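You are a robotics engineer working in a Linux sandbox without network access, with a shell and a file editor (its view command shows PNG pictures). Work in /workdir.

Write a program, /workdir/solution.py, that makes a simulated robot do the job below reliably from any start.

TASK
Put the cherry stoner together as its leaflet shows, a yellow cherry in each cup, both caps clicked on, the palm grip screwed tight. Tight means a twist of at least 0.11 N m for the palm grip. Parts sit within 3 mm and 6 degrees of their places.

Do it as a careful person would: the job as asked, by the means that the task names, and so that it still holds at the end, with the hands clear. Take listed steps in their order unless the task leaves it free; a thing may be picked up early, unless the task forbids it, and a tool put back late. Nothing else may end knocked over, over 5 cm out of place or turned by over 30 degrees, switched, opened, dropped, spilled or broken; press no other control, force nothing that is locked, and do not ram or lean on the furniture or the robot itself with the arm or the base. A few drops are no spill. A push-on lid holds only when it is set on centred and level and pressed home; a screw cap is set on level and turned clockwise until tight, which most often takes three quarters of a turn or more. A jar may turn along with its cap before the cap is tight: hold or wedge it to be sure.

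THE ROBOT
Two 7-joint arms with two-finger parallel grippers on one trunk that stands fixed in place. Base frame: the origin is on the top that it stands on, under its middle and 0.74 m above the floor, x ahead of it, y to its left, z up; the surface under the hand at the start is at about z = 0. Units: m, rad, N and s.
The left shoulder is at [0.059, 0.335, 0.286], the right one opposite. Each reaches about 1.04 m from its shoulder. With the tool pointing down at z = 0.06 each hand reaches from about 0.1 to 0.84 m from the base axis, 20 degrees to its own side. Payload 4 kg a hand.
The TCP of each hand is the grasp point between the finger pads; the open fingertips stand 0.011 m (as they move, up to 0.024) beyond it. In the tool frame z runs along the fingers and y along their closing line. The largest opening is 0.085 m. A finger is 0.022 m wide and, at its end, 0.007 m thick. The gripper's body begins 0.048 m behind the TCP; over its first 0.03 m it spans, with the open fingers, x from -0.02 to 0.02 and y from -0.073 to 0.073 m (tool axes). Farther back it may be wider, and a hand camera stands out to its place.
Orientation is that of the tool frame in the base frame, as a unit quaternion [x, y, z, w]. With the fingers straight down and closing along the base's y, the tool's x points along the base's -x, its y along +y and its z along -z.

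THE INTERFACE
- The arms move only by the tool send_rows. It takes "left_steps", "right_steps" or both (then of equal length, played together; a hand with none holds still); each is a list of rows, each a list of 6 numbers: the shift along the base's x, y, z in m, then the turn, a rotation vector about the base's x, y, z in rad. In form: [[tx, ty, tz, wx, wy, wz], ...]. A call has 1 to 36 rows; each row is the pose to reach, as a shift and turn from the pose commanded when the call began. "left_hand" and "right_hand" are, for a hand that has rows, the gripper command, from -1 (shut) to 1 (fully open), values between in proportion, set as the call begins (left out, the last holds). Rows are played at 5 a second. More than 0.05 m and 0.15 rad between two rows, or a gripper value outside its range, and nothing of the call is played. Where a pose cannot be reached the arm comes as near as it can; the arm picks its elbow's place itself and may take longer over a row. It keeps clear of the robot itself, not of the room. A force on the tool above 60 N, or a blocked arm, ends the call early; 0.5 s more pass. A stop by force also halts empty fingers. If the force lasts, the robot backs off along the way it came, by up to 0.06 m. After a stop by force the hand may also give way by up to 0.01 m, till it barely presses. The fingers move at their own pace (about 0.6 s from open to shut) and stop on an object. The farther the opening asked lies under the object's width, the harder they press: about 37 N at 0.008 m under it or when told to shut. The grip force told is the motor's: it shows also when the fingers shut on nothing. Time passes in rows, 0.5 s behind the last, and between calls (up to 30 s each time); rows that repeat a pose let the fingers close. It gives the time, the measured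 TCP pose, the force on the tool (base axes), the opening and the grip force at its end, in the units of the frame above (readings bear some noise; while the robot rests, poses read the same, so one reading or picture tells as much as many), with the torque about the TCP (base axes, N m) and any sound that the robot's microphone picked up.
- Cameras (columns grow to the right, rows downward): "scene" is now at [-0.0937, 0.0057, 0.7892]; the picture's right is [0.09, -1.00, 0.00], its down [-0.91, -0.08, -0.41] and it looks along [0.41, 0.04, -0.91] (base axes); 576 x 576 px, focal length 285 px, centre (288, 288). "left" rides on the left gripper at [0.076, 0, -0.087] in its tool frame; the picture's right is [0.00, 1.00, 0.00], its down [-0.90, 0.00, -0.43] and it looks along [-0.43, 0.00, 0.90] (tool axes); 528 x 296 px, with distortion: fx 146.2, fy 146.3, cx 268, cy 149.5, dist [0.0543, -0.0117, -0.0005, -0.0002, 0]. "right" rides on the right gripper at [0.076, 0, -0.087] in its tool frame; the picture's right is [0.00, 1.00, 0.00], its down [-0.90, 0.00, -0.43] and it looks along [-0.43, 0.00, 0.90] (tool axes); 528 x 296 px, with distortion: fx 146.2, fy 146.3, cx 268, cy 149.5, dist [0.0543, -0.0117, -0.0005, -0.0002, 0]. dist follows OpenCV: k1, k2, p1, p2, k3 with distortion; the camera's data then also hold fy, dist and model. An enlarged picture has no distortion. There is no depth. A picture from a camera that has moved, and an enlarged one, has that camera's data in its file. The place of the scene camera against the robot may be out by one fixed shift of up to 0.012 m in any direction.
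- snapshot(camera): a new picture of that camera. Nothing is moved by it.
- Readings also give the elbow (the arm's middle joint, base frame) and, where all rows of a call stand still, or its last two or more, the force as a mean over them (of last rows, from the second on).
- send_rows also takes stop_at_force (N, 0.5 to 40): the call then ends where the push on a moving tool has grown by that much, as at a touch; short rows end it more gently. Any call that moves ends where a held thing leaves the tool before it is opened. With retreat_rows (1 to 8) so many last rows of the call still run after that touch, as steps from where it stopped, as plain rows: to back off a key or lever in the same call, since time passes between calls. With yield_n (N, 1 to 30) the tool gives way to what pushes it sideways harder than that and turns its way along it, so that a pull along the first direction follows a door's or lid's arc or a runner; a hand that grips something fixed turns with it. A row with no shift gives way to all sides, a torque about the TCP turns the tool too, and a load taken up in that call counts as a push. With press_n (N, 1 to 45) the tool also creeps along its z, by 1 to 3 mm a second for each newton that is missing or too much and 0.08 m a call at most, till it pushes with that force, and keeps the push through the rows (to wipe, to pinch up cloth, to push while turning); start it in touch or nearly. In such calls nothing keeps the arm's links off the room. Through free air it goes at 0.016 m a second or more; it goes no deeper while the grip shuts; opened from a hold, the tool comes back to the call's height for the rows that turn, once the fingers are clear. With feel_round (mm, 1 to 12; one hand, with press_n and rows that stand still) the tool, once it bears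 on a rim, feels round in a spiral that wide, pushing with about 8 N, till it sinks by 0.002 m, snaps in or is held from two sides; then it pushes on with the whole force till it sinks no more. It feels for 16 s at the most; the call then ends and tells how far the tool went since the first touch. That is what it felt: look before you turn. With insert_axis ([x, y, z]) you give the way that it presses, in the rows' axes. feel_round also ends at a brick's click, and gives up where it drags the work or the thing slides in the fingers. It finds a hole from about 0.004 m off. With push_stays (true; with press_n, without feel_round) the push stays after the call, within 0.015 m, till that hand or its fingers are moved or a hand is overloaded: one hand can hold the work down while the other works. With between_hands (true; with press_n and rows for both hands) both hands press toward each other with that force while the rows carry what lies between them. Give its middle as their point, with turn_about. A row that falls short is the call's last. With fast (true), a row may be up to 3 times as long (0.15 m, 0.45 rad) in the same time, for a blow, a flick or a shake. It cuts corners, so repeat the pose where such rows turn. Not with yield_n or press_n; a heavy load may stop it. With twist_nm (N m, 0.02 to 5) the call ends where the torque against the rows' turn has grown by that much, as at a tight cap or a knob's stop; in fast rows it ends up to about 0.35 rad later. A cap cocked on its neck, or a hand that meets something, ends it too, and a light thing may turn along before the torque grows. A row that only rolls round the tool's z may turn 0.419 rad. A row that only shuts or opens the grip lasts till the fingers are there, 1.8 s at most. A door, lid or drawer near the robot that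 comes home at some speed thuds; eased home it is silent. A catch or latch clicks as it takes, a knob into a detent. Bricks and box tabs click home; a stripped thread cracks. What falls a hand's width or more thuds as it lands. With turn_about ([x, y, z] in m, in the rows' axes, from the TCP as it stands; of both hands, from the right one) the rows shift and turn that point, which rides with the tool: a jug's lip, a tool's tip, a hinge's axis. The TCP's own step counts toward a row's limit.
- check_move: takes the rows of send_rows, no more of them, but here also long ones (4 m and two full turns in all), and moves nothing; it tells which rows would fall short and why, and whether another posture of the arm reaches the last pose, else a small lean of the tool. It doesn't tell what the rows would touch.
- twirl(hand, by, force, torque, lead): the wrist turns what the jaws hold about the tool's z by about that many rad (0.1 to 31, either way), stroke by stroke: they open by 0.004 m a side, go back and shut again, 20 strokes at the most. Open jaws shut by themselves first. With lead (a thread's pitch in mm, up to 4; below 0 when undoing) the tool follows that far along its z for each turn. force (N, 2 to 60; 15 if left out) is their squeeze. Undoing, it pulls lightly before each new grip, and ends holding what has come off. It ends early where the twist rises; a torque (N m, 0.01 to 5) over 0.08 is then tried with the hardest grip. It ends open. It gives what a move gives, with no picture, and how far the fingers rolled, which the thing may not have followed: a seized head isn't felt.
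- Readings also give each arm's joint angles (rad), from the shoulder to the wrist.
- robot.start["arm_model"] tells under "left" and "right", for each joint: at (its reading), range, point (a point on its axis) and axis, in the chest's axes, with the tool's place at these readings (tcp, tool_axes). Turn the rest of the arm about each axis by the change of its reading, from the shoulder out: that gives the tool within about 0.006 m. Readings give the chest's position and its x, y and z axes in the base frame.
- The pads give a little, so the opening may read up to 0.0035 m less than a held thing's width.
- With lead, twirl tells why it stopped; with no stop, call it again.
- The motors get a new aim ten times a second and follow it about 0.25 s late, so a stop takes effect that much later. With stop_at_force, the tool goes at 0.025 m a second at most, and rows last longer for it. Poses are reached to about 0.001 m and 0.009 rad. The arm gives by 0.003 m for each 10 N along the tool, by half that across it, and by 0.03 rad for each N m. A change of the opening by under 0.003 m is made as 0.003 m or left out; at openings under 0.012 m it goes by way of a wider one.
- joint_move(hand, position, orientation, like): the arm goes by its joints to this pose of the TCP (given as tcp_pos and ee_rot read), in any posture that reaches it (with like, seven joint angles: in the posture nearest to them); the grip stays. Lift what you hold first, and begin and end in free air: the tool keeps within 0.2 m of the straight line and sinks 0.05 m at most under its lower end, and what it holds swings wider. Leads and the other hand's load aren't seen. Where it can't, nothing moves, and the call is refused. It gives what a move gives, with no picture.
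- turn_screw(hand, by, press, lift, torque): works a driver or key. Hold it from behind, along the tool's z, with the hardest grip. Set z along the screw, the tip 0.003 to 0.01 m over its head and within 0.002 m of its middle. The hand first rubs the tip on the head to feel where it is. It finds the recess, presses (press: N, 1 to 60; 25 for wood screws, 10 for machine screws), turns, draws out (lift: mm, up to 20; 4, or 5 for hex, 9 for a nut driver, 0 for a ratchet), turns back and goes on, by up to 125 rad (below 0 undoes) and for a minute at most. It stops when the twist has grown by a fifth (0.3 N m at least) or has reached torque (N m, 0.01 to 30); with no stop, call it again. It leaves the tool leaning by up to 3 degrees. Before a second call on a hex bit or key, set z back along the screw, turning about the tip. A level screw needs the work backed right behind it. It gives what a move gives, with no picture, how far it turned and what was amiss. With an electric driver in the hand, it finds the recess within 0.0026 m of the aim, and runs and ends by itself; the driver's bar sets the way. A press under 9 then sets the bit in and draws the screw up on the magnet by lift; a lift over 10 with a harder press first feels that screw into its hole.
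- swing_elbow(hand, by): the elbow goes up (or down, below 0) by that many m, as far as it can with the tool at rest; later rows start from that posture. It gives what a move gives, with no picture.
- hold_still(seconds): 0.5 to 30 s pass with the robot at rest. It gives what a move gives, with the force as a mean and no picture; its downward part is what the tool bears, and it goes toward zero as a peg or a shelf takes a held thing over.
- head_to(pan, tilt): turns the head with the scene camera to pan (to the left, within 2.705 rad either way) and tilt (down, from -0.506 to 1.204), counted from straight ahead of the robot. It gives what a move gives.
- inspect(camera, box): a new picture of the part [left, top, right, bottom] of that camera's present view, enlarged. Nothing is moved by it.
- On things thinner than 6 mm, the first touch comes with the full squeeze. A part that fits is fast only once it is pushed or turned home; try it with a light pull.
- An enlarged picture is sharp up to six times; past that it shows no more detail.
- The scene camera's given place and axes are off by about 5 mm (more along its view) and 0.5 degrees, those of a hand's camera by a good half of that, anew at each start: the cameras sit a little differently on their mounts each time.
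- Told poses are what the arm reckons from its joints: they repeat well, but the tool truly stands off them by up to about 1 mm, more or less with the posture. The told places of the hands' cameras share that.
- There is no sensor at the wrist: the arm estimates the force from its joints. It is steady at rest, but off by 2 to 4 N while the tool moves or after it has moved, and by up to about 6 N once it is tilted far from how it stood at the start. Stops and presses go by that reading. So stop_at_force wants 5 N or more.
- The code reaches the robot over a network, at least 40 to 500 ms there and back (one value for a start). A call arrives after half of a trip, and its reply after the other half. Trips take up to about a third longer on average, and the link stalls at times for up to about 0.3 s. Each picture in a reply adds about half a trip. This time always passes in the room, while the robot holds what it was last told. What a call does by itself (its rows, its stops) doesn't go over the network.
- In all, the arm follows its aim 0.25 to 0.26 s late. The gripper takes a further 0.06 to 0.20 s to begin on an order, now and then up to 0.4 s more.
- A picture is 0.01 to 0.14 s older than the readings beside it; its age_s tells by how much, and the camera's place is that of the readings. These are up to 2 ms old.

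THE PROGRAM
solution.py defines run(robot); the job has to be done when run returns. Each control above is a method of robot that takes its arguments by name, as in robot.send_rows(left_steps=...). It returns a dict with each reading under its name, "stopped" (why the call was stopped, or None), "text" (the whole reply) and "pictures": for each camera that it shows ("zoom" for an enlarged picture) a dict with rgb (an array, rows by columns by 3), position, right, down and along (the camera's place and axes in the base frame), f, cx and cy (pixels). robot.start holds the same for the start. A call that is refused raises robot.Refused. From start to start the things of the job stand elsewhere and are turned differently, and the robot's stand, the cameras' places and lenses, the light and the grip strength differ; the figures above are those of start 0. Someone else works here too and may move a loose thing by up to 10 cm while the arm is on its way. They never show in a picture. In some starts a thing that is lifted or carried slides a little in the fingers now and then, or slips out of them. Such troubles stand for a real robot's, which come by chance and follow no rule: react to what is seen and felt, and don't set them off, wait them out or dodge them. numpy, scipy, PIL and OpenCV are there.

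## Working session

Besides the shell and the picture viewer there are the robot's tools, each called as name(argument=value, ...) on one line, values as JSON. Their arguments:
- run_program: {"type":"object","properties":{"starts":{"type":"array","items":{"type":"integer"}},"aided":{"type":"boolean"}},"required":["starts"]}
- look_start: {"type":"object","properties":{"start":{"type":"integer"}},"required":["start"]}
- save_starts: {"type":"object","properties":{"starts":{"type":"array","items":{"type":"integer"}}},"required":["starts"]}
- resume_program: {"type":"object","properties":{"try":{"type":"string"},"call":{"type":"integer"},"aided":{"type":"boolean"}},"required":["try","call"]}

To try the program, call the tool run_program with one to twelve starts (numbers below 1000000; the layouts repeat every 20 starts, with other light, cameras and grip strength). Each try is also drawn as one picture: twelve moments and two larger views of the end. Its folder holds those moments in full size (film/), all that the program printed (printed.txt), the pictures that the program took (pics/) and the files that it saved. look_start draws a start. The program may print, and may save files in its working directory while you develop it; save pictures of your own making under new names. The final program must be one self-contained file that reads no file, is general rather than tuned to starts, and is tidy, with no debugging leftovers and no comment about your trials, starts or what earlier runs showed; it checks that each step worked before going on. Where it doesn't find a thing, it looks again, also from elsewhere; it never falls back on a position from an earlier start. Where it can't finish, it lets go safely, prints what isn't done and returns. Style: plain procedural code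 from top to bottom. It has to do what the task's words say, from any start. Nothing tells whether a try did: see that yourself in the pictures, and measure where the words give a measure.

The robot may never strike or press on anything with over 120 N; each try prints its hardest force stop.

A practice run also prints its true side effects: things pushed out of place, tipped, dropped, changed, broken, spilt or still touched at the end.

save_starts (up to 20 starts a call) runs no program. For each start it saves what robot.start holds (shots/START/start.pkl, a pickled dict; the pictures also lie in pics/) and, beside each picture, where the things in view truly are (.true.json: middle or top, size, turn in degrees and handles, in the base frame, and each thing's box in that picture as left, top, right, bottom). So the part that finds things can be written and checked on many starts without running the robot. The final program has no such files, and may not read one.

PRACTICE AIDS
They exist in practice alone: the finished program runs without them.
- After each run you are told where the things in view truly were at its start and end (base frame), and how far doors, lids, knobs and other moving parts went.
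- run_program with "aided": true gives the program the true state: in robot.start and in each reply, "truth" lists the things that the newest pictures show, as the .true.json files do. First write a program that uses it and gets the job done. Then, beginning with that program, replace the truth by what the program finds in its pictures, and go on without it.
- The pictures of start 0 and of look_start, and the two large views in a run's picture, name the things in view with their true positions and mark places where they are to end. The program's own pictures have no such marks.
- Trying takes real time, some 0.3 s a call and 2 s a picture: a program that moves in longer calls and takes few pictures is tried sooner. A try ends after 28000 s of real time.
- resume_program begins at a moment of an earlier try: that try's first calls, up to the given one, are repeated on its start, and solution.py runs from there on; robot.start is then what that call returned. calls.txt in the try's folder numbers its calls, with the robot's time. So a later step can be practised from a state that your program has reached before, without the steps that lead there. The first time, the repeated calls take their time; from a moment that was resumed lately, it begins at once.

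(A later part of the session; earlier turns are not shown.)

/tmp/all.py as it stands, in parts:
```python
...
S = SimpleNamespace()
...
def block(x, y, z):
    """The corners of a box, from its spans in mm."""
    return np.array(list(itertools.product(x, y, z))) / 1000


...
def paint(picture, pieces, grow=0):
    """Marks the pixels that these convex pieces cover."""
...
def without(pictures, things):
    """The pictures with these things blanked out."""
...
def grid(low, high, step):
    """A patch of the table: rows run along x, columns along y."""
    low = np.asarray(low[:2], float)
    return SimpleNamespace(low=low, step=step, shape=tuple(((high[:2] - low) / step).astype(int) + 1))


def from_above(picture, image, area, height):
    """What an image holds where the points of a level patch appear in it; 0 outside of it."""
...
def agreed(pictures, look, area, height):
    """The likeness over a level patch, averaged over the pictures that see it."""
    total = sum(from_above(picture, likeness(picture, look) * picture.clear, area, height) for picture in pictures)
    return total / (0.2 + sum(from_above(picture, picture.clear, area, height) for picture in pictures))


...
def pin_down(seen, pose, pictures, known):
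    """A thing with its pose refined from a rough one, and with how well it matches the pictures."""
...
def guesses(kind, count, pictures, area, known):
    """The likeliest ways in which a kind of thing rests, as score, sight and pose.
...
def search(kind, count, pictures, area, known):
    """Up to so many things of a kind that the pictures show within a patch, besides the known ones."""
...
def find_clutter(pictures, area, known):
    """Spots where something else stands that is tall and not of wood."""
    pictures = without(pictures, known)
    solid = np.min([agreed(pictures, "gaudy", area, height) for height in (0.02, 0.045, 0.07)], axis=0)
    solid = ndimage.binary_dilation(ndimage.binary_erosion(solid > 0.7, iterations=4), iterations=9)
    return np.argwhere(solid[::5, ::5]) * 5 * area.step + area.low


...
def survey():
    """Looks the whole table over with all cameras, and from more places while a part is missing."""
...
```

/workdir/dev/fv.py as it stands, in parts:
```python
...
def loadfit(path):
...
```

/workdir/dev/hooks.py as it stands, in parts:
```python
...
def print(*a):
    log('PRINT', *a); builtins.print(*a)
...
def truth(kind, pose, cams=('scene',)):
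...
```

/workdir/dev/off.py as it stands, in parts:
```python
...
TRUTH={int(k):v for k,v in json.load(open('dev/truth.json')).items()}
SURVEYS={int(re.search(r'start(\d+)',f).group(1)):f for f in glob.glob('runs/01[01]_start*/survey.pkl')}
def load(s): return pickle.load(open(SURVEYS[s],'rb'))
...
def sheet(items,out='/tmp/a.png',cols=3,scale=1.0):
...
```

```bash
cd /workdir && cat src/70_handling.py; cat dev/hooks.py
```

```text
# ---------------------------------------------------------------- handling

TOUCH = 8.0
TIGHT = 0.3

# Where a part is tried when it does not go in: mm along it and across it, and degrees of turn.
NUDGES = [(0, 0, 0), (0, 1.7, 0), (0, -1.7, 0), (0, 0, 0), (1.7, 0, 0), (-1.7, 0, 0), (0, 0, 0.7), (0, 0, -0.7),
          (2, 2, 0), (-2, -2, 0), (2, -2, 0), (-2, 2, 0)]


def creep(hand, *stops, force=TOUCH):
    """Moves slowly and stops at a touch; tells whether the hand arrived."""
    return move(hand, *stops, stop_at_force=force)


def feel(hand, goal):
    """Moves very slowly and stops at a light touch."""
    count = int(distance(S.aim[hand], goal) / 0.0015) + 1
    play({hand: glide(hand, S.aim[hand], goal, fine=count)}, stop_at_force=6.0)


def travel(hand, goal, gap):
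    """Brings a hand over the table to a pose; the other hand makes way first, unless it holds something."""
    other, load = OTHER[hand], S.load[hand]
    if S.busy_hand == other and not S.load[other]:
        go_home(other)
    S.busy_hand = hand
    points = obstacles(but=load and load.thing)
    if S.load[other]:
        points = np.vstack([points, gripper_skin(tool(other), opening(other))])
    stops = route(hand, S.aim[hand], goal, gap, points, load and (load.thing.kind, load.hold))
    if stops is None:
        raise Setback("there is no clear way for the hand")
    poses = trace(hand, [S.aim[hand], stops[0]]) + stops[:1] * 2 + trace(hand, stops) + stops[-1:]
    arrived = play({hand: poses}, gap=None if load else gap)
    if not arrived and not S.reading["stopped"]:
        arrived = jump(hand, stops[-1])
    if arrived and distance(goal, stops[-1]) > 0.001:
        arrived = creep(hand, goal)
    if load:
        check_grip(hand)
    if not arrived:
        raise Setback("the hand did not get through")


def go_home(hand):
    travel(hand, home(hand), 0.085)
    S.busy_hand = None


def examine(part):
    """Looks at a stubby part from close by and from all sides, to be sure of how it rests."""
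    centre = middle(part)
    hand = min(HANDS, key=lambda hand: awkwardness(hand, tool_pose(centre, SIDE[hand] * 2.0)))
    pictures = []
    for yaw in (-0.8, 0.7, 2.2, 3.7):
        with suppress(Setback):
            travel(hand, tool_pose(centre + 0.19 * UP, SIDE[hand] * yaw) @ shift(x=0.07), 0.085)
            pictures += close_ups(part.kind, part.pose, [hand])
    if len(pictures) > 1:
        others = [thing for thing in S.things if thing is not part]
        for found in search(part.kind, 1, pictures, grid(centre - 0.04, centre[:2] + 0.04, 0.002), others):
            part.seen, part.pose = found.seen, found.pose


def squeezed_gap(kind, width):
    """The opening asked for when gripping; a cherry is only squeezed a little."""
    return width - 0.005 if kind == "cherry" else 0.0


def has_something(hand):
    load = S.load[hand]
    return load is not None and opening(hand) > squeezed_gap(load.thing.kind, load.width) + 0.0008


def gripped(hand):
    return has_something(hand) and abs(opening(hand) - S.load[hand].width + 0.0015) < 0.004


def check_grip(hand):
    if not gripped(hand):
        raise Setback(f"the {S.load[hand].thing.kind} has slipped")


def reach_for(plan, spread=ON_THE_TABLE):
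    """Brings the open fingers round a thing, making sure on the way that it is still there."""
    hand, thing = plan.hand, plan.thing
    S.last_try = hand, thing.pose @ plan.grasp
    travel(hand, backed_off(thing.pose @ plan.grasp, HOVER), plan.way.gap)
    confirm(thing, close_ups(thing.kind, thing.pose, [hand]), spread)
    pick = thing.pose @ plan.grasp
    if not creep(hand, backed_off(pick, HOVER - 0.01), pick):
        raise Setback(f"the fingers met something on their way to the {thing.kind}")
    confirm(copy.copy(thing), close_ups(thing.kind, thing.pose, [hand]), spread)


def grip(plan):
    """Shuts the fingers, which centre the thing between them; they open again if they have missed it."""
    hand, thing, way = plan.hand, plan.thing, plan.way
    miss = (inverse(tool(hand)) @ thing.pose @ plan.grasp)[:3, 3] * [1, 0, 1]
    set_gap(hand, squeezed_gap(thing.kind, way.width))
    S.load[hand] = SimpleNamespace(thing=thing, hold=shift(*miss) @ way.hold, width=way.width)
    if not gripped(hand):
        let_go(hand)
        raise Setback(f"the fingers have missed the {thing.kind}")
    if thing.kind not in LONG:
        with suppress(Setback):
            S.load[hand].hold = measure_hold(hand, [hand], (0.002, 0.001, 0.0005, 0, 0, 0))


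def take(plan):
    reach_for(plan)
    grip(plan)
    pick = S.aim[plan.hand]
    arrived = creep(plan.hand, raised(pick, 0.025), raised(backed_off(pick, HOVER - 0.025), 0.025), force=15)
    check_grip(plan.hand)
    if not arrived:
        raise Setback(f"the {plan.thing.kind} did not come up")


def take_over(plan):
    """One hand offers a lying part in the air, and the other one takes it upright."""
    giver, thing = plan.offer.hand, plan.thing
    take(plan.offer)
    travel(giver, plan.offer.place, plan.offer.way.width)
    look_at_load(giver)
    offered = copy.copy(plan)
    offered.thing = resting_as(UPRIGHT[thing.kind], thing.pose)
    reach_for(offered, IN_THE_AIR)
    grip(offered)
    S.load[plan.hand].thing, thing.seen = thing, offered.thing.seen
    let_go(giver)
    go_home(giver)


def measure_hold(hand, cameras, spread):
    """The held thing's pose in the tool frame, as the cameras show it; the spread's z is along the plumb line."""
    load, frame = S.load[hand], tool(hand)
    kind, expected = load.thing.kind, frame @ load.hold
    seen = UPRIGHT[kind] if expected[2, 2] > 0.9 else load.thing.seen
    plumb = frame @ shift(z=0.015) @ turn(y=np.arctan2(-frame[2, 0], -frame[2, 2]))
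    pictures = close_ups(kind, expected, cameras)
    pose, match = max((fit(seen, expected, pictures, plumb, spread, wide + (0.002, 0.002))
                       for wide in ((0.002,), (0.008, 0.006, 0.004, 0.003))), key=lambda result: result[1])
    if match < 0.25:
        raise Setback(f"the {kind} cannot be made out in the fingers")
    return inverse(frame) @ pose


def look_at_load(hand, touched=False):
    """Tells whether the held thing has slid in the fingers, or a long one swung after a touch, and notes how."""
    check_grip(hand)
    load = S.load[hand]
    kind, hold = load.thing.kind, load.hold
    if kind != "cherry":
        sideways, swing = 0.002 * (not load.thing.seen.upright), 0.05 * (touched and kind in LONG)
        hold = measure_hold(hand, [hand, "scene"], (sideways, 0.0005, 0.004, 0, swing, 0))
        hold[1, 3] = load.hold[1, 3]
    slid = displacement(kind, hold, load.hold) > 0.0035
    if slid:
        load.hold = hold
    load.thing.pose = tool(hand) @ load.hold
    return slid


def let_go(hand):
    load = S.load[hand]
    set_gap(hand, max(opening(hand), load.width + 0.009))
    S.load[hand] = None
    if not creep(hand, backed_off(S.aim[hand], HOVER)):
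        raise Setback(f"the fingers did not come free of the {load.thing.kind}")


def set_down(hand, place, seen):
    """Leaves the held thing on the table, with the tool at this pose, to rest as in the sight."""
    load = S.load[hand]
    S.last_try = hand, place
    travel(hand, raised(place, HOVER), load.width)
    if creep(hand, raised(place, 0.009)):
        feel(hand, place)
    frame = place @ load.hold @ inverse(seen.rest)
    load.thing.seen = seen
    load.thing.pose = flat_pose(*frame[:2, 3], 0.01 * (seen is UPRIGHT["bar"]), yaw_of(frame)) @ seen.rest
    let_go(hand)


def height_over(hand, seat):
    return (tool(hand) @ S.load[hand].hold)[2, 3] - seat[2, 3]


def holding_over(hand, seat, height):
    """The tool's pose that holds its load so high above a seat."""
    return raised(seat, height) @ inverse(S.load[hand].hold)


def goes_in(hand, step, seat):
    """Feels for the way into a seat and follows it; what slides down the posts has to be well on them, and level."""
    on_posts = step.entry > 0.02
    feel(hand, holding_over(hand, seat, max(step.entry - 0.01, step.rest)))
    if height_over(hand, seat) > step.entry - (0.008 if on_posts else 0.0025):
        return False
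    if on_posts and step.kind in LONG and look_at_load(hand, touched=True):
        return False
    if height_over(hand, seat) > step.rest + 0.001:
        creep(hand, holding_over(hand, seat, step.rest), force=step.force)
    return height_over(hand, seat) < max(step.rest, 0) + 0.008


def back_out(hand, seat, height):
    """Lifts the held part off a seat and levels it on the way; it is let go if it is stuck."""
    for _ in range(4):
        look_at_load(hand, touched=True)
        if creep(hand, holding_over(hand, seat, height), force=12):
            return
    let_go(hand)
    raise Setback("a part is stuck")


def insert(hand, step, spin, base):
    """Brings the held part down into its seat, spun about the vertical as given."""
    seat = base @ step.seat @ spin
    hover = max(step.entry + 0.025, 0.16 - seat[2, 3] if step.kind == "tray" else 0.05)
    clear = step.entry + 0.009
    S.last_try = hand, holding_over(hand, seat, 0)
    travel(hand, holding_over(hand, seat, hover), S.load[hand].width)
    look_at_load(hand)
    if step.kind in LONG:
        sight_base("scene")
    else:
        base = sight_base(hand)
    for tries, (x, y, yaw) in enumerate(NUDGES):
        seat = base @ step.seat @ spin @ flat_pose(x / 1000, y / 1000, 0, np.radians(yaw))
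        if not creep(hand, holding_over(hand, seat, clear + 0.004), holding_over(hand, seat, clear)):
            raise Setback(f"the {step.kind} met something above its seat")
        if look_at_load(hand, touched=tries > 0):
            creep(hand, holding_over(hand, seat, clear))
        if goes_in(hand, step, seat):
            return
        back_out(hand, seat, clear + 0.004)
    raise Setback(f"the {step.kind} does not go into its seat")


def screw_down(hand):
    """Turns the palm grip until the twist rises, and once more to be sure; tells whether it is tight."""
    for _ in range(6):
        reply = command("twirl", hand=hand, by=16, torque=TIGHT, lead=1.0)
        forget_aim(hand)
        S.rolled += reply["fingers rolled"]
        if reply["stopped"] and reply["fingers rolled"] < 0.3:
            return S.rolled > 15
    return False


def mount(plan, step):
    """Takes a part and puts it in its seat; the hand sights the base first if the part would hide it."""
    hand, thing = plan.hand, plan.thing
    spin = turn(z=yaw_of(inverse(S.base.pose) @ plan.place @ plan.way.hold))
    base, S.rolled = S.base.pose, 0.0
    if step.kind in LONG:
        S.last_try = hand, plan.place
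        travel(hand, raised(plan.place, 0.16 - step.seat[2, 3]), plan.way.gap)
        base = sight_base(hand)
    if plan.offer:
        take_over(plan)
    else:
        take(plan)
    S.sounds = ""
    insert(hand, step, spin, base)
    tight = step.kind == "palm grip" and screw_down(hand)
    thing.seen, thing.pose = UPRIGHT[thing.kind], S.base.pose @ step.seat
    let_go(hand)
    thing.fast = tight or step.kind == "cap" and "snap" in S.sounds
    if not thing.fast and not in_place(thing, close_ups(thing.kind, thing.pose, [hand, "scene"])):
        raise Setback(f"the {thing.kind} is not in its seat")
    count_as_mounted(thing, step)


def fasten(thing):
    """Screws the palm grip further, or pushes on a cap with the shut fingertips until it snaps or stands firm."""
    plan = best_plan([thing], thing.pose @ spins(thing.seen), straight=True)
    if not plan:
        raise Setback(f"the {thing.kind} cannot be reached")
    hand = plan.hand
    if thing.kind == "palm grip":
        reach_for(plan)
        grip(plan)
        thing.fast = screw_down(hand)
        let_go(hand)
    else:
        pose = thing.pose @ plan.grasp
        pose[:3, 3] = apply(thing.pose, [0, 0, 0.02 + tip_depth(0)])
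        S.last_try = hand, pose
        travel(hand, raised(pose, 0.05), 0.0)
        sight_base(hand)
        S.sounds = ""
        firm = not creep(hand, raised(pose, -0.012), force=25) and -0.004 < tool(hand)[2, 3] - pose[2, 3] < 0.002
        creep(hand, raised(pose, 0.05))
        thing.fast = firm or "snap" in S.sounds
    if not thing.fast:
        raise Setback(f"the {thing.kind} is not fast")




# ================================================================ dev hooks
import builtins, pickle, time, traceback, functools, os
np.set_printoptions(precision=4, suppress=True, linewidth=200)
LOG = open('log.txt', 'w')
D = SimpleNamespace(n=0, pics=0, last=None, aided=False)
def log(*a):
    builtins.print('[%d %.0f]' % (D.n, S.reading.get('clock', 0)), *a, file=LOG, flush=True)
def mm(p): return np.round(np.asarray(p) * 1000, 1).tolist()
def six(M): return mm(M[:3, 3]) + np.round(np.degrees(Rotation.from_matrix(M[:3, :3]).as_rotvec()), 1).tolist()
def swivel(hand):
    m = np.array([1, SIDE[hand], 1]); T = tool(hand)
    span = (T[:3, 3] - WRIST_TO_TCP * T[:3, 2]) * m - SHOULDER; a = unit(span); o = unit(np.cross(UP, a))
    e = np.array(S.reading[hand + '_elbow']) * m - SHOULDER
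    return np.arctan2(e @ o, e @ np.cross(a, o))
def print(*a):
    log('PRINT', *a); builtins.print(*a)
NAMES = {'stone tray': 'tray', 'cup plate': 'plate', 'yellow cherry': 'cherry', 'return spring': 'spring', 'punch bar': 'bar', 'post cap': 'cap', 'palm grip': 'palm grip', 'stoner base': 'base'}
def truth(kind, pose, cams=('scene',)):
    if not (D.aided and TRUTH_SHOTS): return ''
    c = apply(pose, boxes_round([np.vstack(SOLIDS[kind])])[0][0])
    for cam in cams:
        L = [t for t in _command('snapshot', camera=cam).get('truth', []) if NAMES.get(t['name']) == kind]; D.n += 1
        if L:
            t = min(L, key=lambda t: np.linalg.norm(c - t['centre']))
            if np.linalg.norm(c - t['centre']) < 0.05:
                return 'TRUE-belief %s tilt %s dyaw %.1f' % (mm(np.array(t['centre']) - c), t['tilt'], (t['yaw'] - np.degrees(yaw_of(pose)) + 90) % 180 - 90)
    return 'no truth'
_command = command
def command(name, **k):
    r = _command(name, **k); D.n += 1
    if name == 'inspect': D.pics += 1
    elif name == 'send_rows':
        for h in HANDS:
            if h + '_steps' in k:
                extra = {q: v for q, v in k.items() if not q.endswith('_steps') and not q.startswith(OTHER[h])}
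                odd = {q: v for q, v in r.items() if not q.startswith(('left_', 'right_', 'chest', 'head', 'left joints', 'right joints')) and q not in ('text', 'truth', 'pictures', 'clock') and v}
                odd = {q[:40]: (v[:12] + '..' + v[v.find(':'):][:32] if q == 'stopped' else str(v)[:80]) for q, v in odd.items()}
                log('   rows', h, len(k[h + '_steps']), ' '.join('%s=%s' % (q.replace('stop_at_force', 'stop').replace(h + '_', ''), round(v, 2) if isinstance(v, float) else v) for q, v in extra.items()), '->', mm(tool(h)[:3, 3]), 'gap %.1f' % (1000 * opening(h)), 'F', np.round(r[h + '_contact_force'], 1).tolist(), ('sw %.2f' % swivel(h)) if not -0.1 < swivel(h) < 0.7 else '', odd or '')
    elif name != 'snapshot':
        log('   ', name, {q: v for q, v in k.items() if not q.endswith('_steps')}, {q: v for q, v in r.items() if not q.startswith(('left_', 'right_', 'chest', 'head', 'left joints', 'right joints')) and q not in ('text', 'truth', 'pictures', 'clock') and v})
    return r
_fit = fit
def fit(seen, pose, pictures, *a, **k):
    out = _fit(seen, pose, pictures, *a, **k)
    if D.last and D.last[5] is pictures and D.last[1] is pose and D.last[3] >= out[1]: return out
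    D.last = (seen.kind, pose, out[0], out[1], len(pictures), pictures, seen); return out
def fit_text():
    kind, a, b, match, n, pictures, seen = D.last; c = SOLIDS[kind][0].mean(0)
    if KEEP:
        pickle.dump(dict(kind=kind, seen=[k for k, x in enumerate(SIGHTS) if x is seen][0], before=a, after=b, match=match, mount=S.mount, tools={h: tool(h) for h in HANDS},
                         pictures=[dict(camera=p.camera, rgb=cv2.imencode('.png', p.rgb)[1], told=p.told, f=p.f, centre=p.centre, clear=np.packbits(p.clear), wood=p.wood) for p in pictures]), open('fit%04d.pkl' % D.n, 'wb'))
    return '%s match %.2f moved %s turned %s (%d pics to #%d)' % (kind, match, mm(apply(b, c) - apply(a, c)), np.round(np.degrees(rotation_between(a, b)), 1).tolist(), n, D.pics)
def wrap(name, before=None, after=None):
    inner = globals().get(name)
    if inner is None: return
    def outer(*a, **k):
        if before: before(*a, **k)
        t = time.process_time()
        try:
            out = inner(*a, **k)
        except Setback as e:
            if after and D.last and name in FITTERS: log(' ', name, 'FAILED', fit_text())
            raise
        D.dt = time.process_time() - t
        if after: after(out, *a, **k)
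        return out
    globals()[name] = outer
FITTERS = ('confirm', 'look_at_load', 'in_place', 'grip')
def clear_last(*a, **k): D.last = None
wrap('confirm', clear_last, lambda out, thing, *a, **k: log('  confirm', fit_text()))
wrap('in_place', clear_last, lambda out, thing, *a, **k: log('  in_place', out, fit_text()))
wrap('look_at_load', clear_last, lambda out, hand, *a, **k: log('  load', 'SLID' if out else '', fit_text() if D.last else 'cherry match', truth(S.load[hand].thing.kind, S.load[hand].thing.pose, (hand, 'scene'))))
wrap('grip', clear_last, lambda out, plan: D.last and log('  grip', fit_text()))
wrap('calibrate', None, lambda out, *a: log('calibrate', out, '%.1fs' % D.dt))
wrap('align_readings', None, lambda out, hand, *a: log('offset', hand, mm(S.reading_offset[hand])))
wrap('take_stock', None, lambda out, *a: log('stock missing', [k for k in PARTS if shortfall(k)], 'mounted', sum(bool(t.step) for t in S.things), '%.1fs' % D.dt, 'clutter', len(S.clutter), [(t.kind, [int(v) for v in mm(t.pose[:3, 3])], round(float(getattr(t, 'merit', 0)), 2)) for t in S.things if not t.step]))
wrap('take', lambda p: log(' plan', p.thing.kind, p.hand, 'cost %.2f' % p.cost, p.way.style, 'gap', mm(p.way.gap), 'from', mm(p.thing.pose[:3, 3]), 'to', mm(p.place[:3, 3])))
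wrap('take_over', lambda p: log(' HANDOVER', p.hand, 'cost %.2f' % p.cost, p.way.style))
wrap('examine', lambda t: log(' EXAMINE', t.kind, six(t.pose)), lambda o, t: log('   examined', six(t.pose), truth(t.kind, t.pose, HANDS + ('scene',))))
wrap('fasten', lambda t: (save_state(), log('FASTEN', t.kind)))
wrap('feel', lambda h, g: log('  feel to', mm(g[:3, 3])))
if 0: wrap('best_plan', None, lambda p, things, *a, **k: log(' plan', things[0].kind, '%.1fs' % D.dt, p and (p.hand, 'cost %.2f' % p.cost, p.way.style, 'gap', mm(p.way.gap), 'from', mm(p.thing.pose[:3, 3]), 'to', mm(p.target[:3, 3]))))
def save_state(*a):
    st = {k: v for k, v in vars(S).items() if k not in ('robot', 'reading', 'lens')}
    st['lens'] = {c: {q: (np.zeros(np.shape(v), np.uint8) if q == 'rgb' else v) for q, v in L.items()} for c, L in S.lens.items()}
    st['lens'] = {c: dict(L, rgb=np.broadcast_to(0, L['rgb'].shape).shape) for c, L in st['lens'].items()}
    pickle.dump((st, STEPS, SIGHTS), open('state%04d.pkl' % D.n, 'wb'))
wrap('work_on', lambda step: (save_state(), log('WORK', step.kind, mm(step.seat[:3, 3]))))
class Stop(BaseException): pass
def _stop(*a, **k):
    D.setbacks = getattr(D, 'setbacks', 0) + 1
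    if D.setbacks >= STOP: raise Stop()
wrap('free_hands', _stop)
_run = run
def run(robot):
    D.aided = 'truth' in robot.start
    global begin, survey
    if RESUME:
        st, steps, sights = pickle.load(open(RESUME, 'rb')); D.n = int(RESUME[-8:-4])
        for L in st['lens'].values(): L['rgb'] = np.zeros(L['rgb'], np.uint8)
        ident = lambda L, x: [k for k, y in enumerate(L) if y is x][0]
        for t in st['things']:
            if t.step: t.step = STEPS[ident(steps, t.step)]
            if hasattr(t, 'seen'): t.seen = [x for x in SIGHTS if x.kind == t.kind and np.abs(x.rest - t.seen.rest).max() < 0.01][0]
        real_survey = survey
        def begin(robot):
            S.sounds = ''; vars(S).update(st); S.robot, S.reading = robot, robot.start
        def survey(*a, **k):
            global survey
            survey = real_survey
            return []
    try:
        (globals().get('experiment') or _run)(robot)
    except Stop: log('STOP')
    except Exception:
        log(traceback.format_exc()); builtins.print('CRASH', traceback.format_exc()[-600:])
    if D.aided or 1:
        try: log('FINAL', [(NAMES[t['name']], t['centre'], t['tilt']) for t in _command('snapshot', camera='scene').get('truth', []) if t['name'] in NAMES])
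        except Exception: pass
    log('END cpu %.0f' % time.process_time(), 'pics', D.pics)
```

```bash
cd /workdir && cat dev/fv.py dev/dump.py dev/det.py dev/detall.sh dev/st.py; cat /tmp/p1.py; ls runs/026_start79; nproc
```

```text
# view fit records: python3 dev/fv.py run n [n...]
exec(open('/workdir/dev/off.py').read())
def loadfit(path):
    d=pickle.load(open(path,'rb')); S.mount=d['mount']; pics=[]
    for q in d['pictures']:
        rgb=cv2.imdecode(q['rgb'],cv2.IMREAD_COLOR)
        p=SimpleNamespace(camera=q['camera'],rgb=rgb,told=q['told'],f=q['f'],centre=q['centre'],wood=q['wood'],look=None)
        p.clear=np.unpackbits(q['clear'])[:rgb.shape[0]*rgb.shape[1]].reshape(rgb.shape[:2])>0
        red, green, blue = cv2.split(np.log(cv2.GaussianBlur(p.rgb.astype(np.float32), (0, 0), 0.8) + 12))
        p.tints=(np.dstack([green, red - green, green - blue])-p.wood).astype(np.float32); pics.append(p)
    d['pictures']=pics; return d
def draw(d,scale=1):
    out=[]; seen=SIGHTS[d['seen']]
    for p in d['pictures']:
        im=p.rgb.copy(); im[~p.clear]=im[~p.clear]*0.6+np.array([0,0,60])
        im=cv2.resize(im,None,fx=scale,fy=scale,interpolation=cv2.INTER_CUBIC)
        wire(p,[apply(d['after'],f) for f in seen.faces+seen.holes],(0,255,0),scale,im); out.append(im)
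    return out
if __name__=='__main__':
    run=glob.glob('runs/'+sys.argv[1]+'*')[0]; items=[]
    for n in sys.argv[2:]:
        d=loadfit('%s/fit%04d.pkl'%(run,int(n)))
        items+=[('%s %s %.2f'%(n,d['kind'],d['match']),cv2.resize(im,(528,int(528*im.shape[0]/im.shape[1]))) if im.shape[0]<im.shape[1] else cv2.resize(im,(296,296))) for im in draw(d)]
    sheet(items,cols=3)
def experiment(robot):
    global take_stock
    def take_stock(pictures, area, mounted):
        pickle.dump(dict(mount=S.mount, area=area, truth=robot.start.get('truth'), pictures=[dict(camera=p.camera, rgb=cv2.imencode('.png', p.rgb)[1], told=p.told, f=p.f, centre=p.centre, clear=np.packbits(p.clear), wood=p.wood) for p in pictures]), open('first.pkl', 'wb'))
        raise Stop()
    begin(robot); survey()
exec(open('/workdir/dev/off.py').read())
A=grid(np.array([0.0,-0.6]),np.array([0.75,0.65]),0.002)
def centre(kind,pose):
    p=np.vstack(SOLIDS[kind]); return apply(pose,(p.min(0)+p.max(0))/2)
for s in map(int,sys.argv[1:]):
    P=sum(survey(s),[]); S.clutter=np.zeros((0,2)); known=[]; out=[]; t0=time.time()
    for k in ('base','tray','plate','leaflet','bar','clutter','cherry holder','spring holder','bar holder','palm grip','cap','cherry','spring'):
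        if k=='clutter':
            S.clutter=find_clutter(P,A,known); out.append('clutter %d y%s'%(len(S.clutter),mm(np.percentile(S.clutter[:,1],[0,100])) if len(S.clutter) else '')); continue
        if k=='bar holder' and [t for t in known if t.kind=='bar' and t.pose[2,2]>.9]: continue
        T=[t for t in TRUTH[s%20] if t['kind']=={'palm grip':'grip'}.get(k,k)]
        n=PARTS.get(k,1); F=search(k,n+1,P,A,known); known+=F[:n]; o=[]
        for i,f in enumerate(F):
            c=centre(k,f.pose); e=min([(c-t['centre']) for t in T]+[np.ones(3)],key=np.linalg.norm); d=np.linalg.norm(e)*1000
            o.append(('x' if i>=n else '')+'%d'%(f.merit*100)+('L' if f.pose[2,2]<.5 else '')+('' if i>=n and d>10 or d<2.5 or not T else '(%.0f %.0f %.0f)'%tuple(e*1000) if d<20 else '(@%d,%d)'%tuple(c[:2]*1000)))
        out.append(k[:2]+k.split()[-1][:1]+' '+' '.join(o)+(' MISSING' if len(F)<n else ''))
    print(s,'%.0fs'%(time.time()-t0),'; '.join(out),flush=True)
    pickle.dump((known,S.clutter),open(f'/tmp/world{s}.pkl','wb'))
export OMP_NUM_THREADS=1; cd /workdir; (python3 dev/det.py 20 21 22 23 24 25 26 27 28 29 > /tmp/o1 & python3 dev/det.py 30 31 32 33 34 35 36 37 38 39 46 > /tmp/o2; wait); cat /tmp/o1 /tmp/o2
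# load a saved state offline: exec after off.py
def load_state(path):
    st, steps, sights = pickle.load(open(path,'rb'))
    ident = lambda L, x: [k for k, y in enumerate(L) if y is x][0]
    for t in st['things']:
        if t.step: t.step = STEPS[ident(steps, t.step)]
        if hasattr(t, 'seen'): t.seen = [x for x in SIGHTS if x.kind == t.kind and np.abs(x.rest - t.seen.rest).max() < 0.01][0]
    vars(S).update(st); S.reading_offset=dict.fromkeys(HANDS,np.zeros((2,3)))
    S.reading={}
    for h in HANDS:
        S.reading.update({h+'_tcp_pos':home(h)[:3,3],h+'_ee_rot':Rotation.from_matrix(home(h)[:3,:3]).as_quat(),h+'_joint angles':postures(h,home(h)),h+'_finger_gap':0.085})
__name__='x'
exec(open('/workdir/dev/off.py').read()); exec(open('/workdir/dev/st.py').read())
load_state(sys.argv[1]); step=open_steps()[0]
for t in loose(step.kind):
    print(t.kind,mm(middle(t)),'axis',t.pose[:3,2].round(2),'rest',t.seen.rest[2,2].round(2))
    spots=free_spots(t,t.seen); print(len(spots))
    p=best_plan([t],*with_spins(t.seen,spots[:60],t.seen.rest)); print(p and (p.hand,p.cost,p.way.style))
    pts=obstacles(but=t)
    for way in ways_to_hold(t.seen):
        if way.gap<0.03: continue
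        pose=t.pose@inverse(t.seen.rest)@way.pose
        c=clearance(gripper_blocks(way.gap),[backed_off(pose,b) for b in (0,.02,.045,.07)],pts)
        if c>0: print(way.style,'clear %.1f'%(1000*c),[float(awkwardness(h,pose).round(2)) for h in HANDS])
calls.txt
film
film.png
first.pkl
log.txt
pics
printed.txt
solution.py
2
```

```bash
cd /workdir && cat dev/off.py && cat > /tmp/h1.py <<'EOF'
__name__='x'
exec(open('/workdir/dev/fv.py').read())
items=[]
for s in sys.argv[1:]:
    d=loadfit('runs/026_start%s/first.pkl'%s); P=d['pictures']; A=d['area']
    th=[t for t in d['truth'] if 'base' in t['name']][0]['centre']
    B=grid(np.array([th[0]-0.12,th[1]-0.25]),np.array([th[0]+0.3,th[1]+0.25]),0.001)
    rgb=np.dstack([sum(from_above(p,p.rgb[...,c]*p.clear,B,0.004) for p in P)/(0.01+sum(from_above(p,p.clear,B,0.004) for p in P)) for c in range(3)])
    m=agreed(P,'beech',B,0.004)
    items+=[(s,rgb[::-1,::-1].astype(np.uint8)),(s+' beech',np.dstack([255*m[::-1,::-1]]*3).astype(np.uint8))]
sheet(items,cols=4)
EOF
python3 /tmp/h1.py 79 84 96 98 99 119
```

```text
import glob,re,pickle,json,sys,time,os
os.chdir('/workdir')
exec(compile(''.join(open(f).read() for f in sorted(glob.glob('src/*.py'))),'all.py','exec'))
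open('/tmp/all.py','w').write(''.join(open(f).read() for f in sorted(glob.glob('src/*.py'))))
np.set_printoptions(precision=4, suppress=True, linewidth=200)
TRUTH={int(k):v for k,v in json.load(open('dev/truth.json')).items()}
SURVEYS={int(re.search(r'start(\d+)',f).group(1)):f for f in glob.glob('runs/01[01]_start*/survey.pkl')}
def load(s): return pickle.load(open(SURVEYS[s],'rb'))
def mm(p): return np.round(np.asarray(p) * 1000, 1).tolist()
from PIL import Image, ImageDraw
def sheet(items,out='/tmp/a.png',cols=3,scale=1.0):
    ims=[]
    for n,a in items:
        a=np.asarray(a)
        if a.dtype!=np.uint8: a=np.clip(a*255,0,255).astype(np.uint8)
        i=Image.fromarray(a).convert('RGB'); i=i.resize((int(i.width*scale),int(i.height*scale)),Image.LANCZOS)
        ImageDraw.Draw(i).text((3,3),str(n),fill=(255,0,255)); ims.append(i)
    w=max(i.width for i in ims); h=max(i.height for i in ims)
    M=Image.new('RGB',(w*cols,h*((len(ims)+cols-1)//cols)))
    for k,i in enumerate(ims): M.paste(i,((k%cols)*w,(k//cols)*h))
    M.save(out)
def elbow_for(hand,pose,sw=0.2):
    m=np.array([1,SIDE[hand],1]); span=(pose[:3,3]-WRIST_TO_TCP*pose[:3,2])*m-SHOULDER; L=np.linalg.norm(span); a=span/L
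    o=unit(np.cross(UP,a)); h=np.cos(sw)*np.cross(a,o)+np.sin(sw)*o; c=(UPPER_ARM**2+L*L-FOREARM**2)/(2*UPPER_ARM*L)
    return (SHOULDER+UPPER_ARM*(c*a+np.sqrt(1-c*c)*h))*m
def survey(s,cal=True):
    d=load(s); S.mount={c:np.eye(4) for c in ('scene','left','right')}; S.wood={c:np.array([4.9,.27,.55]) for c in S.mount}
    if cal: S.mount=pickle.load(open(f'/workdir/dev/mounts/mount{s}.pkl','rb'))
    for v in d['views']:
        for p in v:
            pieces=list(TRUNK)
            for h,(T,g) in p.grippers.items():
                e=elbow_for(h,T); pieces+=[limb(SHOULDER*[1,SIDE[h],1],e,0.075),limb(e,apply(T,[0,0,-WRIST_TO_TCP]),0.06)]+[apply(T,b) for b in gripper_blocks(g)]
            develop(p,pieces)
    return d['views']
def six(M): return np.r_[M[:3,3],Rotation.from_matrix(M[:3,:3]).as_rotvec()]*1000
def wire(p,pieces,col=(0,255,0),scale=1,img=None):
    im=cv2.resize(p.rgb,None,fx=scale,fy=scale,interpolation=cv2.INTER_CUBIC) if img is None else img
    for q in pieces:
        if apply(inverse(camera_pose(p)),q)[:,2].min()<0.005: continue
        uv=(project(p,q)+0.5)*scale-0.5
        cv2.polylines(im,[cv2.convexHull((uv*16).round().astype(np.int32))],True,col,1,cv2.LINE_AA,4)
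    return im
def cropat(p,im,pts,scale,m=10):
    uv=project(p,pts)*scale; lo=np.maximum(uv.min(0).astype(int)-m,0); hi=np.minimum(uv.max(0).astype(int)+m,im.shape[1::-1])
    return im[lo[1]:hi[1],lo[0]:hi[0]] if (hi-lo).min()>30 and np.prod(hi-lo)>0.6*np.prod(np.ptp(uv,axis=0)) else None
def tpose(t): return flat_pose(*t['centre'][:2],t['centre'][2]-t['size'][2]/2,np.radians(t['yaw']))Traceback (most recent call last):
  File "/tmp/h1.py", line 6, in <module>
    th=[t for t in d['truth'] if 'base' in t['name']][0]['centre']
       ~~~~~~~~~~~~~~~~~~~~~~~~~~~~~~~~~~~~~~~~~~~~~~^^^
IndexError: list index out of range
```

```bash
cd /workdir && sed -i "s/th=\[t for t in d\['truth'\] if 'base' in t\['name'\]\]\[0\]\['centre'\]/th=[t for t in TRUTH[int(s)%20] if t['kind']=='base'][0]['centre']/" /tmp/h1.py && python3 /tmp/h1.py 79 84 96 98 99 119
```

```text
Traceback (most recent call last):
  File "/tmp/h1.py", line 6, in <module>
    th=[t for t in TRUTH[int(s)%20] if t['kind']=='base'][0]['centre']
       ~~~~~~~~~~~~~~~~~~~~~~~~~~~~~~~~~~~~~~~~~~~~~~~~~~^^^
IndexError: list index out of range
```

View /tmp/a.png

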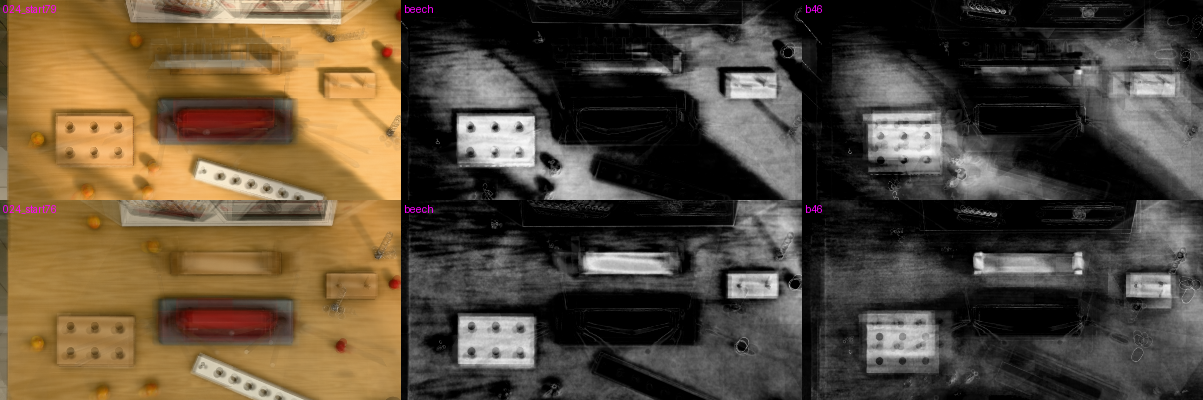

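```bash
cd /workdir && python3 -c "
import json;T=json.load(open('dev/truth.json'));print([(t['kind'],t['centre'],t.get('yaw')) for t in T['19']])
import pickle; 
" ; cat > /tmp/h1.py <<'EOF'
__name__='x'
exec(open('/workdir/dev/fv.py').read())
items=[]
BASE={79:(358,80),99:(358,80),119:(358,80),84:(358,-20),96:(358,-20),98:(258,-20)}
for s in sys.argv[1:]:
    d=loadfit('runs/026_start%s/first.pkl'%s); P=d['pictures']; A=d['area']
    th=np.array(BASE[int(s)])/1000
    B=grid(np.array([th[0]-0.18,th[1]-0.3]),np.array([th[0]+0.25,th[1]+0.3]),0.0015)
    rgb=np.dstack([sum(from_above(p,p.rgb[...,c]*p.clear,B,0.004) for p in P)/(0.01+sum(from_above(p,p.clear,B,0.004) for p in P)) for c in range(3)])
    m=agreed(P,'beech',B,0.004)
    items+=[(s,rgb[::-1,::-1].astype(np.uint8)),(s+' beech',np.dstack([255*m[::-1,::-1]]*3).astype(np.uint8))]
sheet(items,cols=4)
EOF
python3 /tmp/h1.py 79 84 96 98 99 119
```

```text
[('tray', [0.454, 0.341, 0.012], -89.0), ('plate', [0.226, 0.013, 0.005], -106.0), ('cherry', [0.216, 0.353, 0.012], -28.0), ('cherry', [0.218, 0.235, 0.012], -3.0), ('cherry', [0.318, 0.452, 0.012], -56.0), ('cherry', [0.264, 0.222, 0.012], 86.0), ('cherry', [0.609, 0.329, 0.012], 138.0), ('cherry', [0.515, 0.258, 0.012], 150.0), ('spring', [0.333, -0.25, 0.028], 135.0), ('spring', [0.521, -0.132, 0.028], -133.0), ('bar', [0.246, 0.04, 0.022], -72.0), ('cap', [0.567, -0.272, 0.01], -41.0), ('cap', [0.493, -0.244, 0.01], 109.0), ('grip', [0.127, -0.075, 0.017], -99.0), ('cherry holder', [0.318, 0.34, 0.007], -90.0), ('spring holder', [0.428, -0.17, 0.016], -90.0), ('leaflet', [0.648, 0.058, 0.133], -91.0), ('planter tank', [0.433, -0.66, 0.034], -90.0), ('herb planter leaflet', [0.647, -0.66, 0.133], -90.0), ('orange basil pot', [0.388, -0.345, 0.046], -90.0), ('blue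 chive pot', [0.438, -0.435, 0.057], -90.0)]
```

View /tmp/a.png

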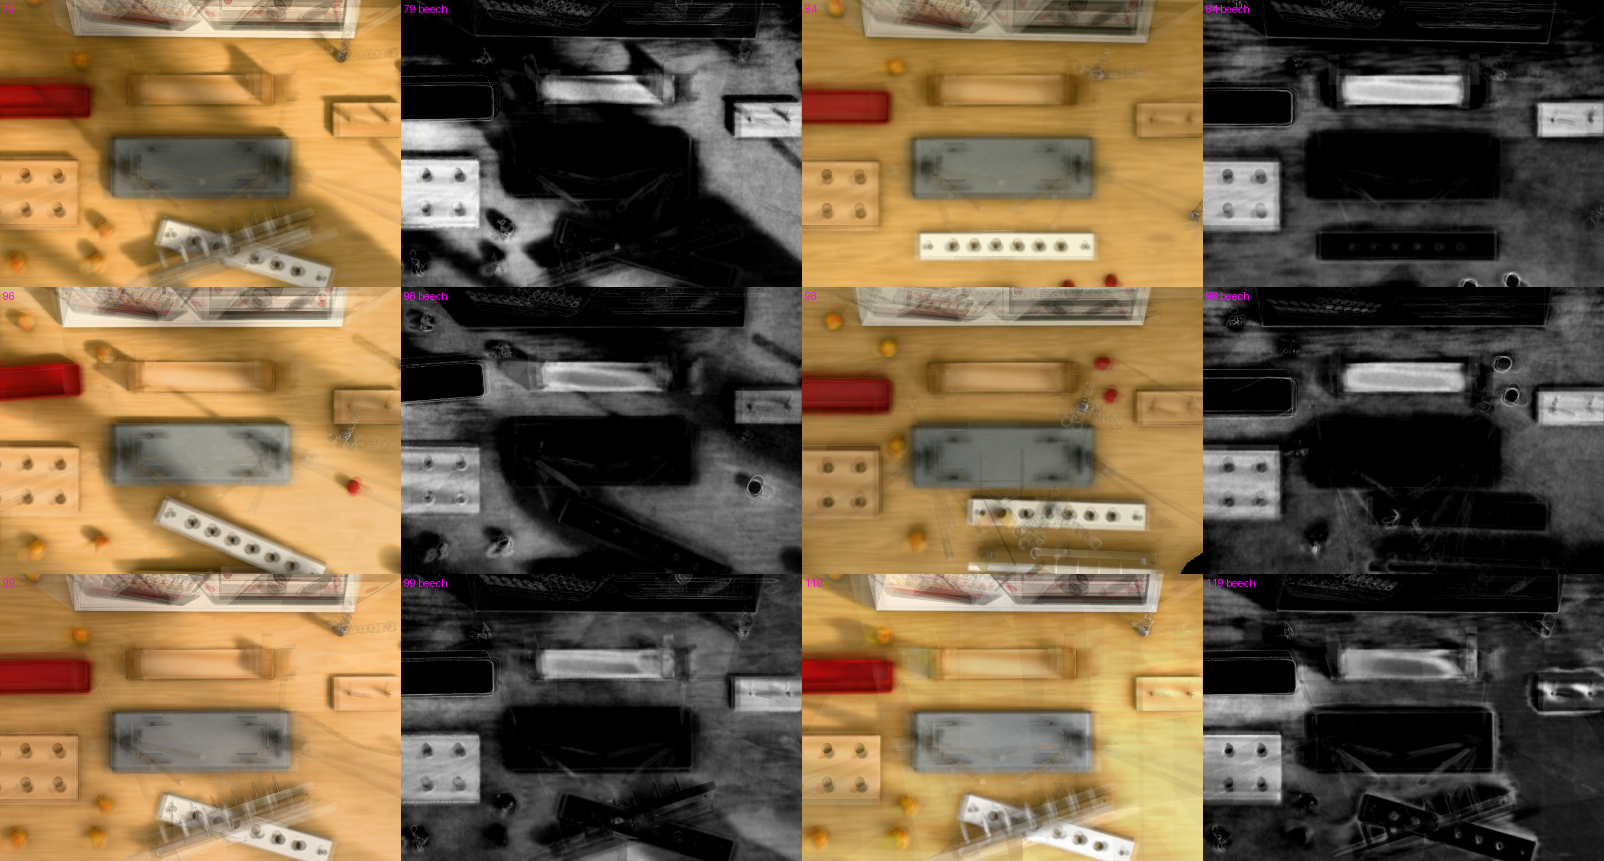

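```bash
cd /workdir && cat > /tmp/h2.py <<'EOF'
__name__='x'
exec(open('/workdir/dev/fv.py').read())
for s in sys.argv[1:]:
    d=loadfit('runs/026_start%s/first.pkl'%s); P=d['pictures']; A=d['area']
    S.clutter=np.zeros((0,2)); known=[]
    for k in ('base','tray','plate','leaflet','bar'): known+=search(k,1,P,A,known)
    S.clutter=find_clutter(P,A,known)
    pickle.dump((known,S.clutter),open('/tmp/known%s.pkl'%s,'wb'))
    for mode in ('plain','blank'):
        K=list(known)
        for k in ('cherry holder','spring holder','bar holder'):
            Q=P if mode=='plain' else without(P,K)
            out=[]
            for score,seen,pose in guesses(k,6,Q,A,K):
                t=pin_down(seen,pose,Q,K); out.append((t.match+score,score,t))
            out.sort(key=lambda o:-o[0]); K.append(out[0][2])
            print(s,mode,k,' | '.join('%.2f+%.2f (%d,%d)'%(o[1],o[2].match,*(1000*o[2].pose[:2,3])) for o in out[:3]),flush=True)
EOF
export OMP_NUM_THREADS=1; (python3 /tmp/h2.py 79 84 96 > /tmp/o1 & python3 /tmp/h2.py 98 99 119 > /tmp/o2; wait); cat /tmp/o1 /tmp/o2
```

```text
79 plain cherry holder 0.45+0.79 (318,338) | 0.29+0.46 (318,309) | 0.24+0.44 (318,370)
79 plain spring holder 0.34+0.84 (428,-169) | 0.37+0.44 (405,335) | 0.22+0.44 (525,83)
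79 plain bar holder 0.43+0.47 (405,366) | 0.42+0.46 (405,383) | 0.32+0.56 (473,78)
79 blank cherry holder 0.46+0.79 (318,338) | 0.30+0.46 (318,309) | 0.25+0.46 (318,369)
79 blank spring holder 0.34+0.84 (428,-169) | 0.45+0.18 (399,338) | 0.22+0.35 (525,82)
79 blank bar holder 0.32+0.56 (473,78) | 0.46+0.33 (403,366) | 0.27+0.48 (473,106)
84 plain cherry holder 0.55+0.97 (316,240) | 0.29+0.53 (316,207) | 0.26+0.52 (316,274)
84 plain spring holder 0.57+0.94 (428,-270) | 0.17+0.43 (454,-246) | 0.34+0.26 (471,34)
84 plain bar holder 0.51+0.68 (472,-12) | 0.11+0.36 (196,-3) | 0.11+0.32 (196,13)
84 blank cherry holder 0.55+0.97 (316,240) | 0.29+0.53 (316,207) | 0.26+0.53 (316,274)
84 blank spring holder 0.57+0.94 (428,-270) | 0.34+0.26 (471,34) | 0.32+0.26 (472,-74)
84 blank bar holder 0.51+0.68 (472,-12) | 0.13+0.29 (666,-448) | 0.15+0.10 (395,213)
96 plain cherry holder 0.29+0.74 (318,237) | 0.20+0.24 (367,-524) | 0.17+0.26 (466,10)
96 plain spring holder 0.32+0.90 (428,-270) | 0.16+0.47 (428,-294) | 0.18+0.33 (405,280)
96 plain bar holder 0.23+0.62 (472,-22) | 0.18+0.55 (473,50) | 0.13+0.51 (472,-61)
96 blank cherry holder 0.30+0.74 (318,237) | 0.18+0.37 (443,-4) | 0.18+0.37 (443,-14)
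96 blank spring holder 0.32+0.90 (428,-270) | 0.16+0.47 (428,-294) | 0.21+0.30 (404,280)
96 blank bar holder 0.23+0.62 (472,-22) | 0.19+0.55 (473,45) | 0.13+0.52 (472,-61)
98 plain cherry holder 0.47+0.95 (216,239) | 0.27+0.56 (216,206) | 0.23+0.55 (216,272)
98 plain spring holder 0.45+0.93 (327,-270) | 0.18+0.51 (327,-243) | 0.27+0.41 (371,-60)
98 plain bar holder 0.41+0.57 (372,-20) | 0.12+0.37 (427,-43) | 0.12+0.37 (427,-26)
98 blank cherry holder 0.48+0.96 (216,239) | 0.27+0.56 (216,206) | 0.23+0.55 (216,273)
98 blank spring holder 0.45+0.93 (327,-270) | 0.18+0.51 (327,-243) | 0.27+0.41 (371,-60)
98 blank bar holder 0.41+0.57 (372,-20) | 0.12+0.20 (423,-44) | 0.14+0.14 (291,310)
99 plain cherry holder 0.40+0.86 (316,338) | 0.24+0.49 (316,305) | 0.17+0.51 (316,371)
99 plain spring holder 0.25+0.68 (429,-169) | 0.19+0.31 (470,124) | 0.18+0.26 (401,331)
99 plain bar holder 0.26+0.64 (472,70) | 0.10+0.43 (529,59) | 0.08+0.41 (530,108)
99 blank cherry holder 0.41+0.87 (316,338) | 0.25+0.49 (316,305) | 0.17+0.52 (316,371)
99 blank spring holder 0.25+0.68 (429,-169) | 0.19+0.31 (470,124) | 0.13+0.27 (470,92)
99 blank bar holder 0.25+0.64 (472,70) | 0.17+0.56 (472,128) | 0.18+0.12 (399,407)
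119 plain cherry holder 0.43+0.85 (316,338) | 0.27+0.49 (316,306) | 0.13+0.44 (376,339)
119 plain spring holder 0.28+0.38 (403,338) | 0.25+0.38 (403,386) | 0.19+0.34 (470,131)
119 plain bar holder 0.22+0.58 (472,77) | 0.12+0.51 (472,41) | 0.17+0.24 (406,-414)
119 blank cherry holder 0.44+0.86 (316,338) | 0.28+0.50 (316,306) | 0.14+0.38 (292,313)
119 blank spring holder 0.19+0.34 (470,131) | 0.32+0.06 (401,337) | 0.29+0.09 (397,378)
119 blank bar holder 0.28+0.25 (401,409) | 0.35+0.17 (402,328) | 0.32+0.18 (401,360)
```

```bash
cd /workdir && cat > /tmp/h3.py <<'EOF'
__name__='x'
exec(open('/workdir/dev/fv.py').read())
def pics(s):
    if s in SURVEYS: return sum(survey(s),[])
    return loadfit('runs/026_start%s/first.pkl'%s)['pictures']
for s in map(int,sys.argv[1:]):
    P=pics(s); o=[]
    for k,half,z in (('spring holder',(25,50),12),('cherry holder',(50,75),13)):
        t=[t for t in TRUTH[s%20] if t['kind']==k][0]; c=np.array(t['centre'])
        ins=[];out=[];sat=[]
        for p in P:
            a=paint(p,[block((-half[0]+3,half[0]-3),(-half[1]+3,half[1]-3),(z,))+[c[0],c[1],0]])&p.clear
            b=paint(p,[block((-half[0]-25,half[0]+25),(-half[1]-25,half[1]+25),(0,))+[c[0],c[1],0]])&p.clear&~paint(p,[block((-half[0]-5,half[0]+5),(-half[1]-5,half[1]+5),(0,z))+[c[0],c[1],0]])
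            if a.sum()>500 and b.sum()>500:
                ins.append(np.median(p.tints[a],0)); out.append(np.median(p.tints[b],0)); sat.append((p.rgb[a][:,0]>248).mean())
        d=np.median(np.array(ins)-out,0); o.append('%s d=%s out=%s sat %.2f'%(k[:6],d.round(2),np.median(out,0).round(2),np.mean(sat)))
    print(s,' | '.join(o),flush=True)
EOF
export OMP_NUM_THREADS=1; (python3 /tmp/h3.py 79 84 96 20 21 22 23 24 25 26 27 28 29 > /tmp/o1 & python3 /tmp/h3.py 98 99 119 30 31 32 33 34 35 36 37 38 39 > /tmp/o2; wait); cat /tmp/o1 /tmp/o2
```

```text
79 spring d=[-0.04  0.02 -0.02] out=[ 0.11  0.   -0.03] sat 0.24 | cherry d=[ 0.15 -0.01 -0.17] out=[0.06 0.02 0.05] sat 0.23
84 spring d=[-0.01  0.01 -0.09] out=[-0.01  0.    0.01] sat 0.00 | cherry d=[ 0.11 -0.01 -0.15] out=[-0.07  0.01  0.04] sat 0.00
96 spring d=[-0.05  0.01 -0.06] out=[-0.2   0.01  0.08] sat 0.00 | cherry d=[ 0.09 -0.03 -0.15] out=[0.08 0.01 0.02] sat 0.47
20 spring d=[-0.02  0.01 -0.06] out=[ 0.04 -0.   -0.02] sat 0.00 | cherry d=[ 0.09 -0.02 -0.14] out=[-0.06  0.01  0.05] sat 0.00Traceback (most recent call last):
  File "/tmp/h3.py", line 9, in <module>
    t=[t for t in TRUTH[s%20] if t['kind']==k][0]; c=np.array(t['centre'])
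      ~~~~~~~~~~~~~~~~~~~~~~~~~~~~~~~~~~~~~~~~^^^
IndexError: list index out of range
Traceback (most recent call last):
  File "/tmp/h3.py", line 9, in <module>
    t=[t for t in TRUTH[s%20] if t['kind']==k][0]; c=np.array(t['centre'])
      ~~~~~~~~~~~~~~~~~~~~~~~~~~~~~~~~~~~~~~~~^^^
IndexError: list index out of range
```

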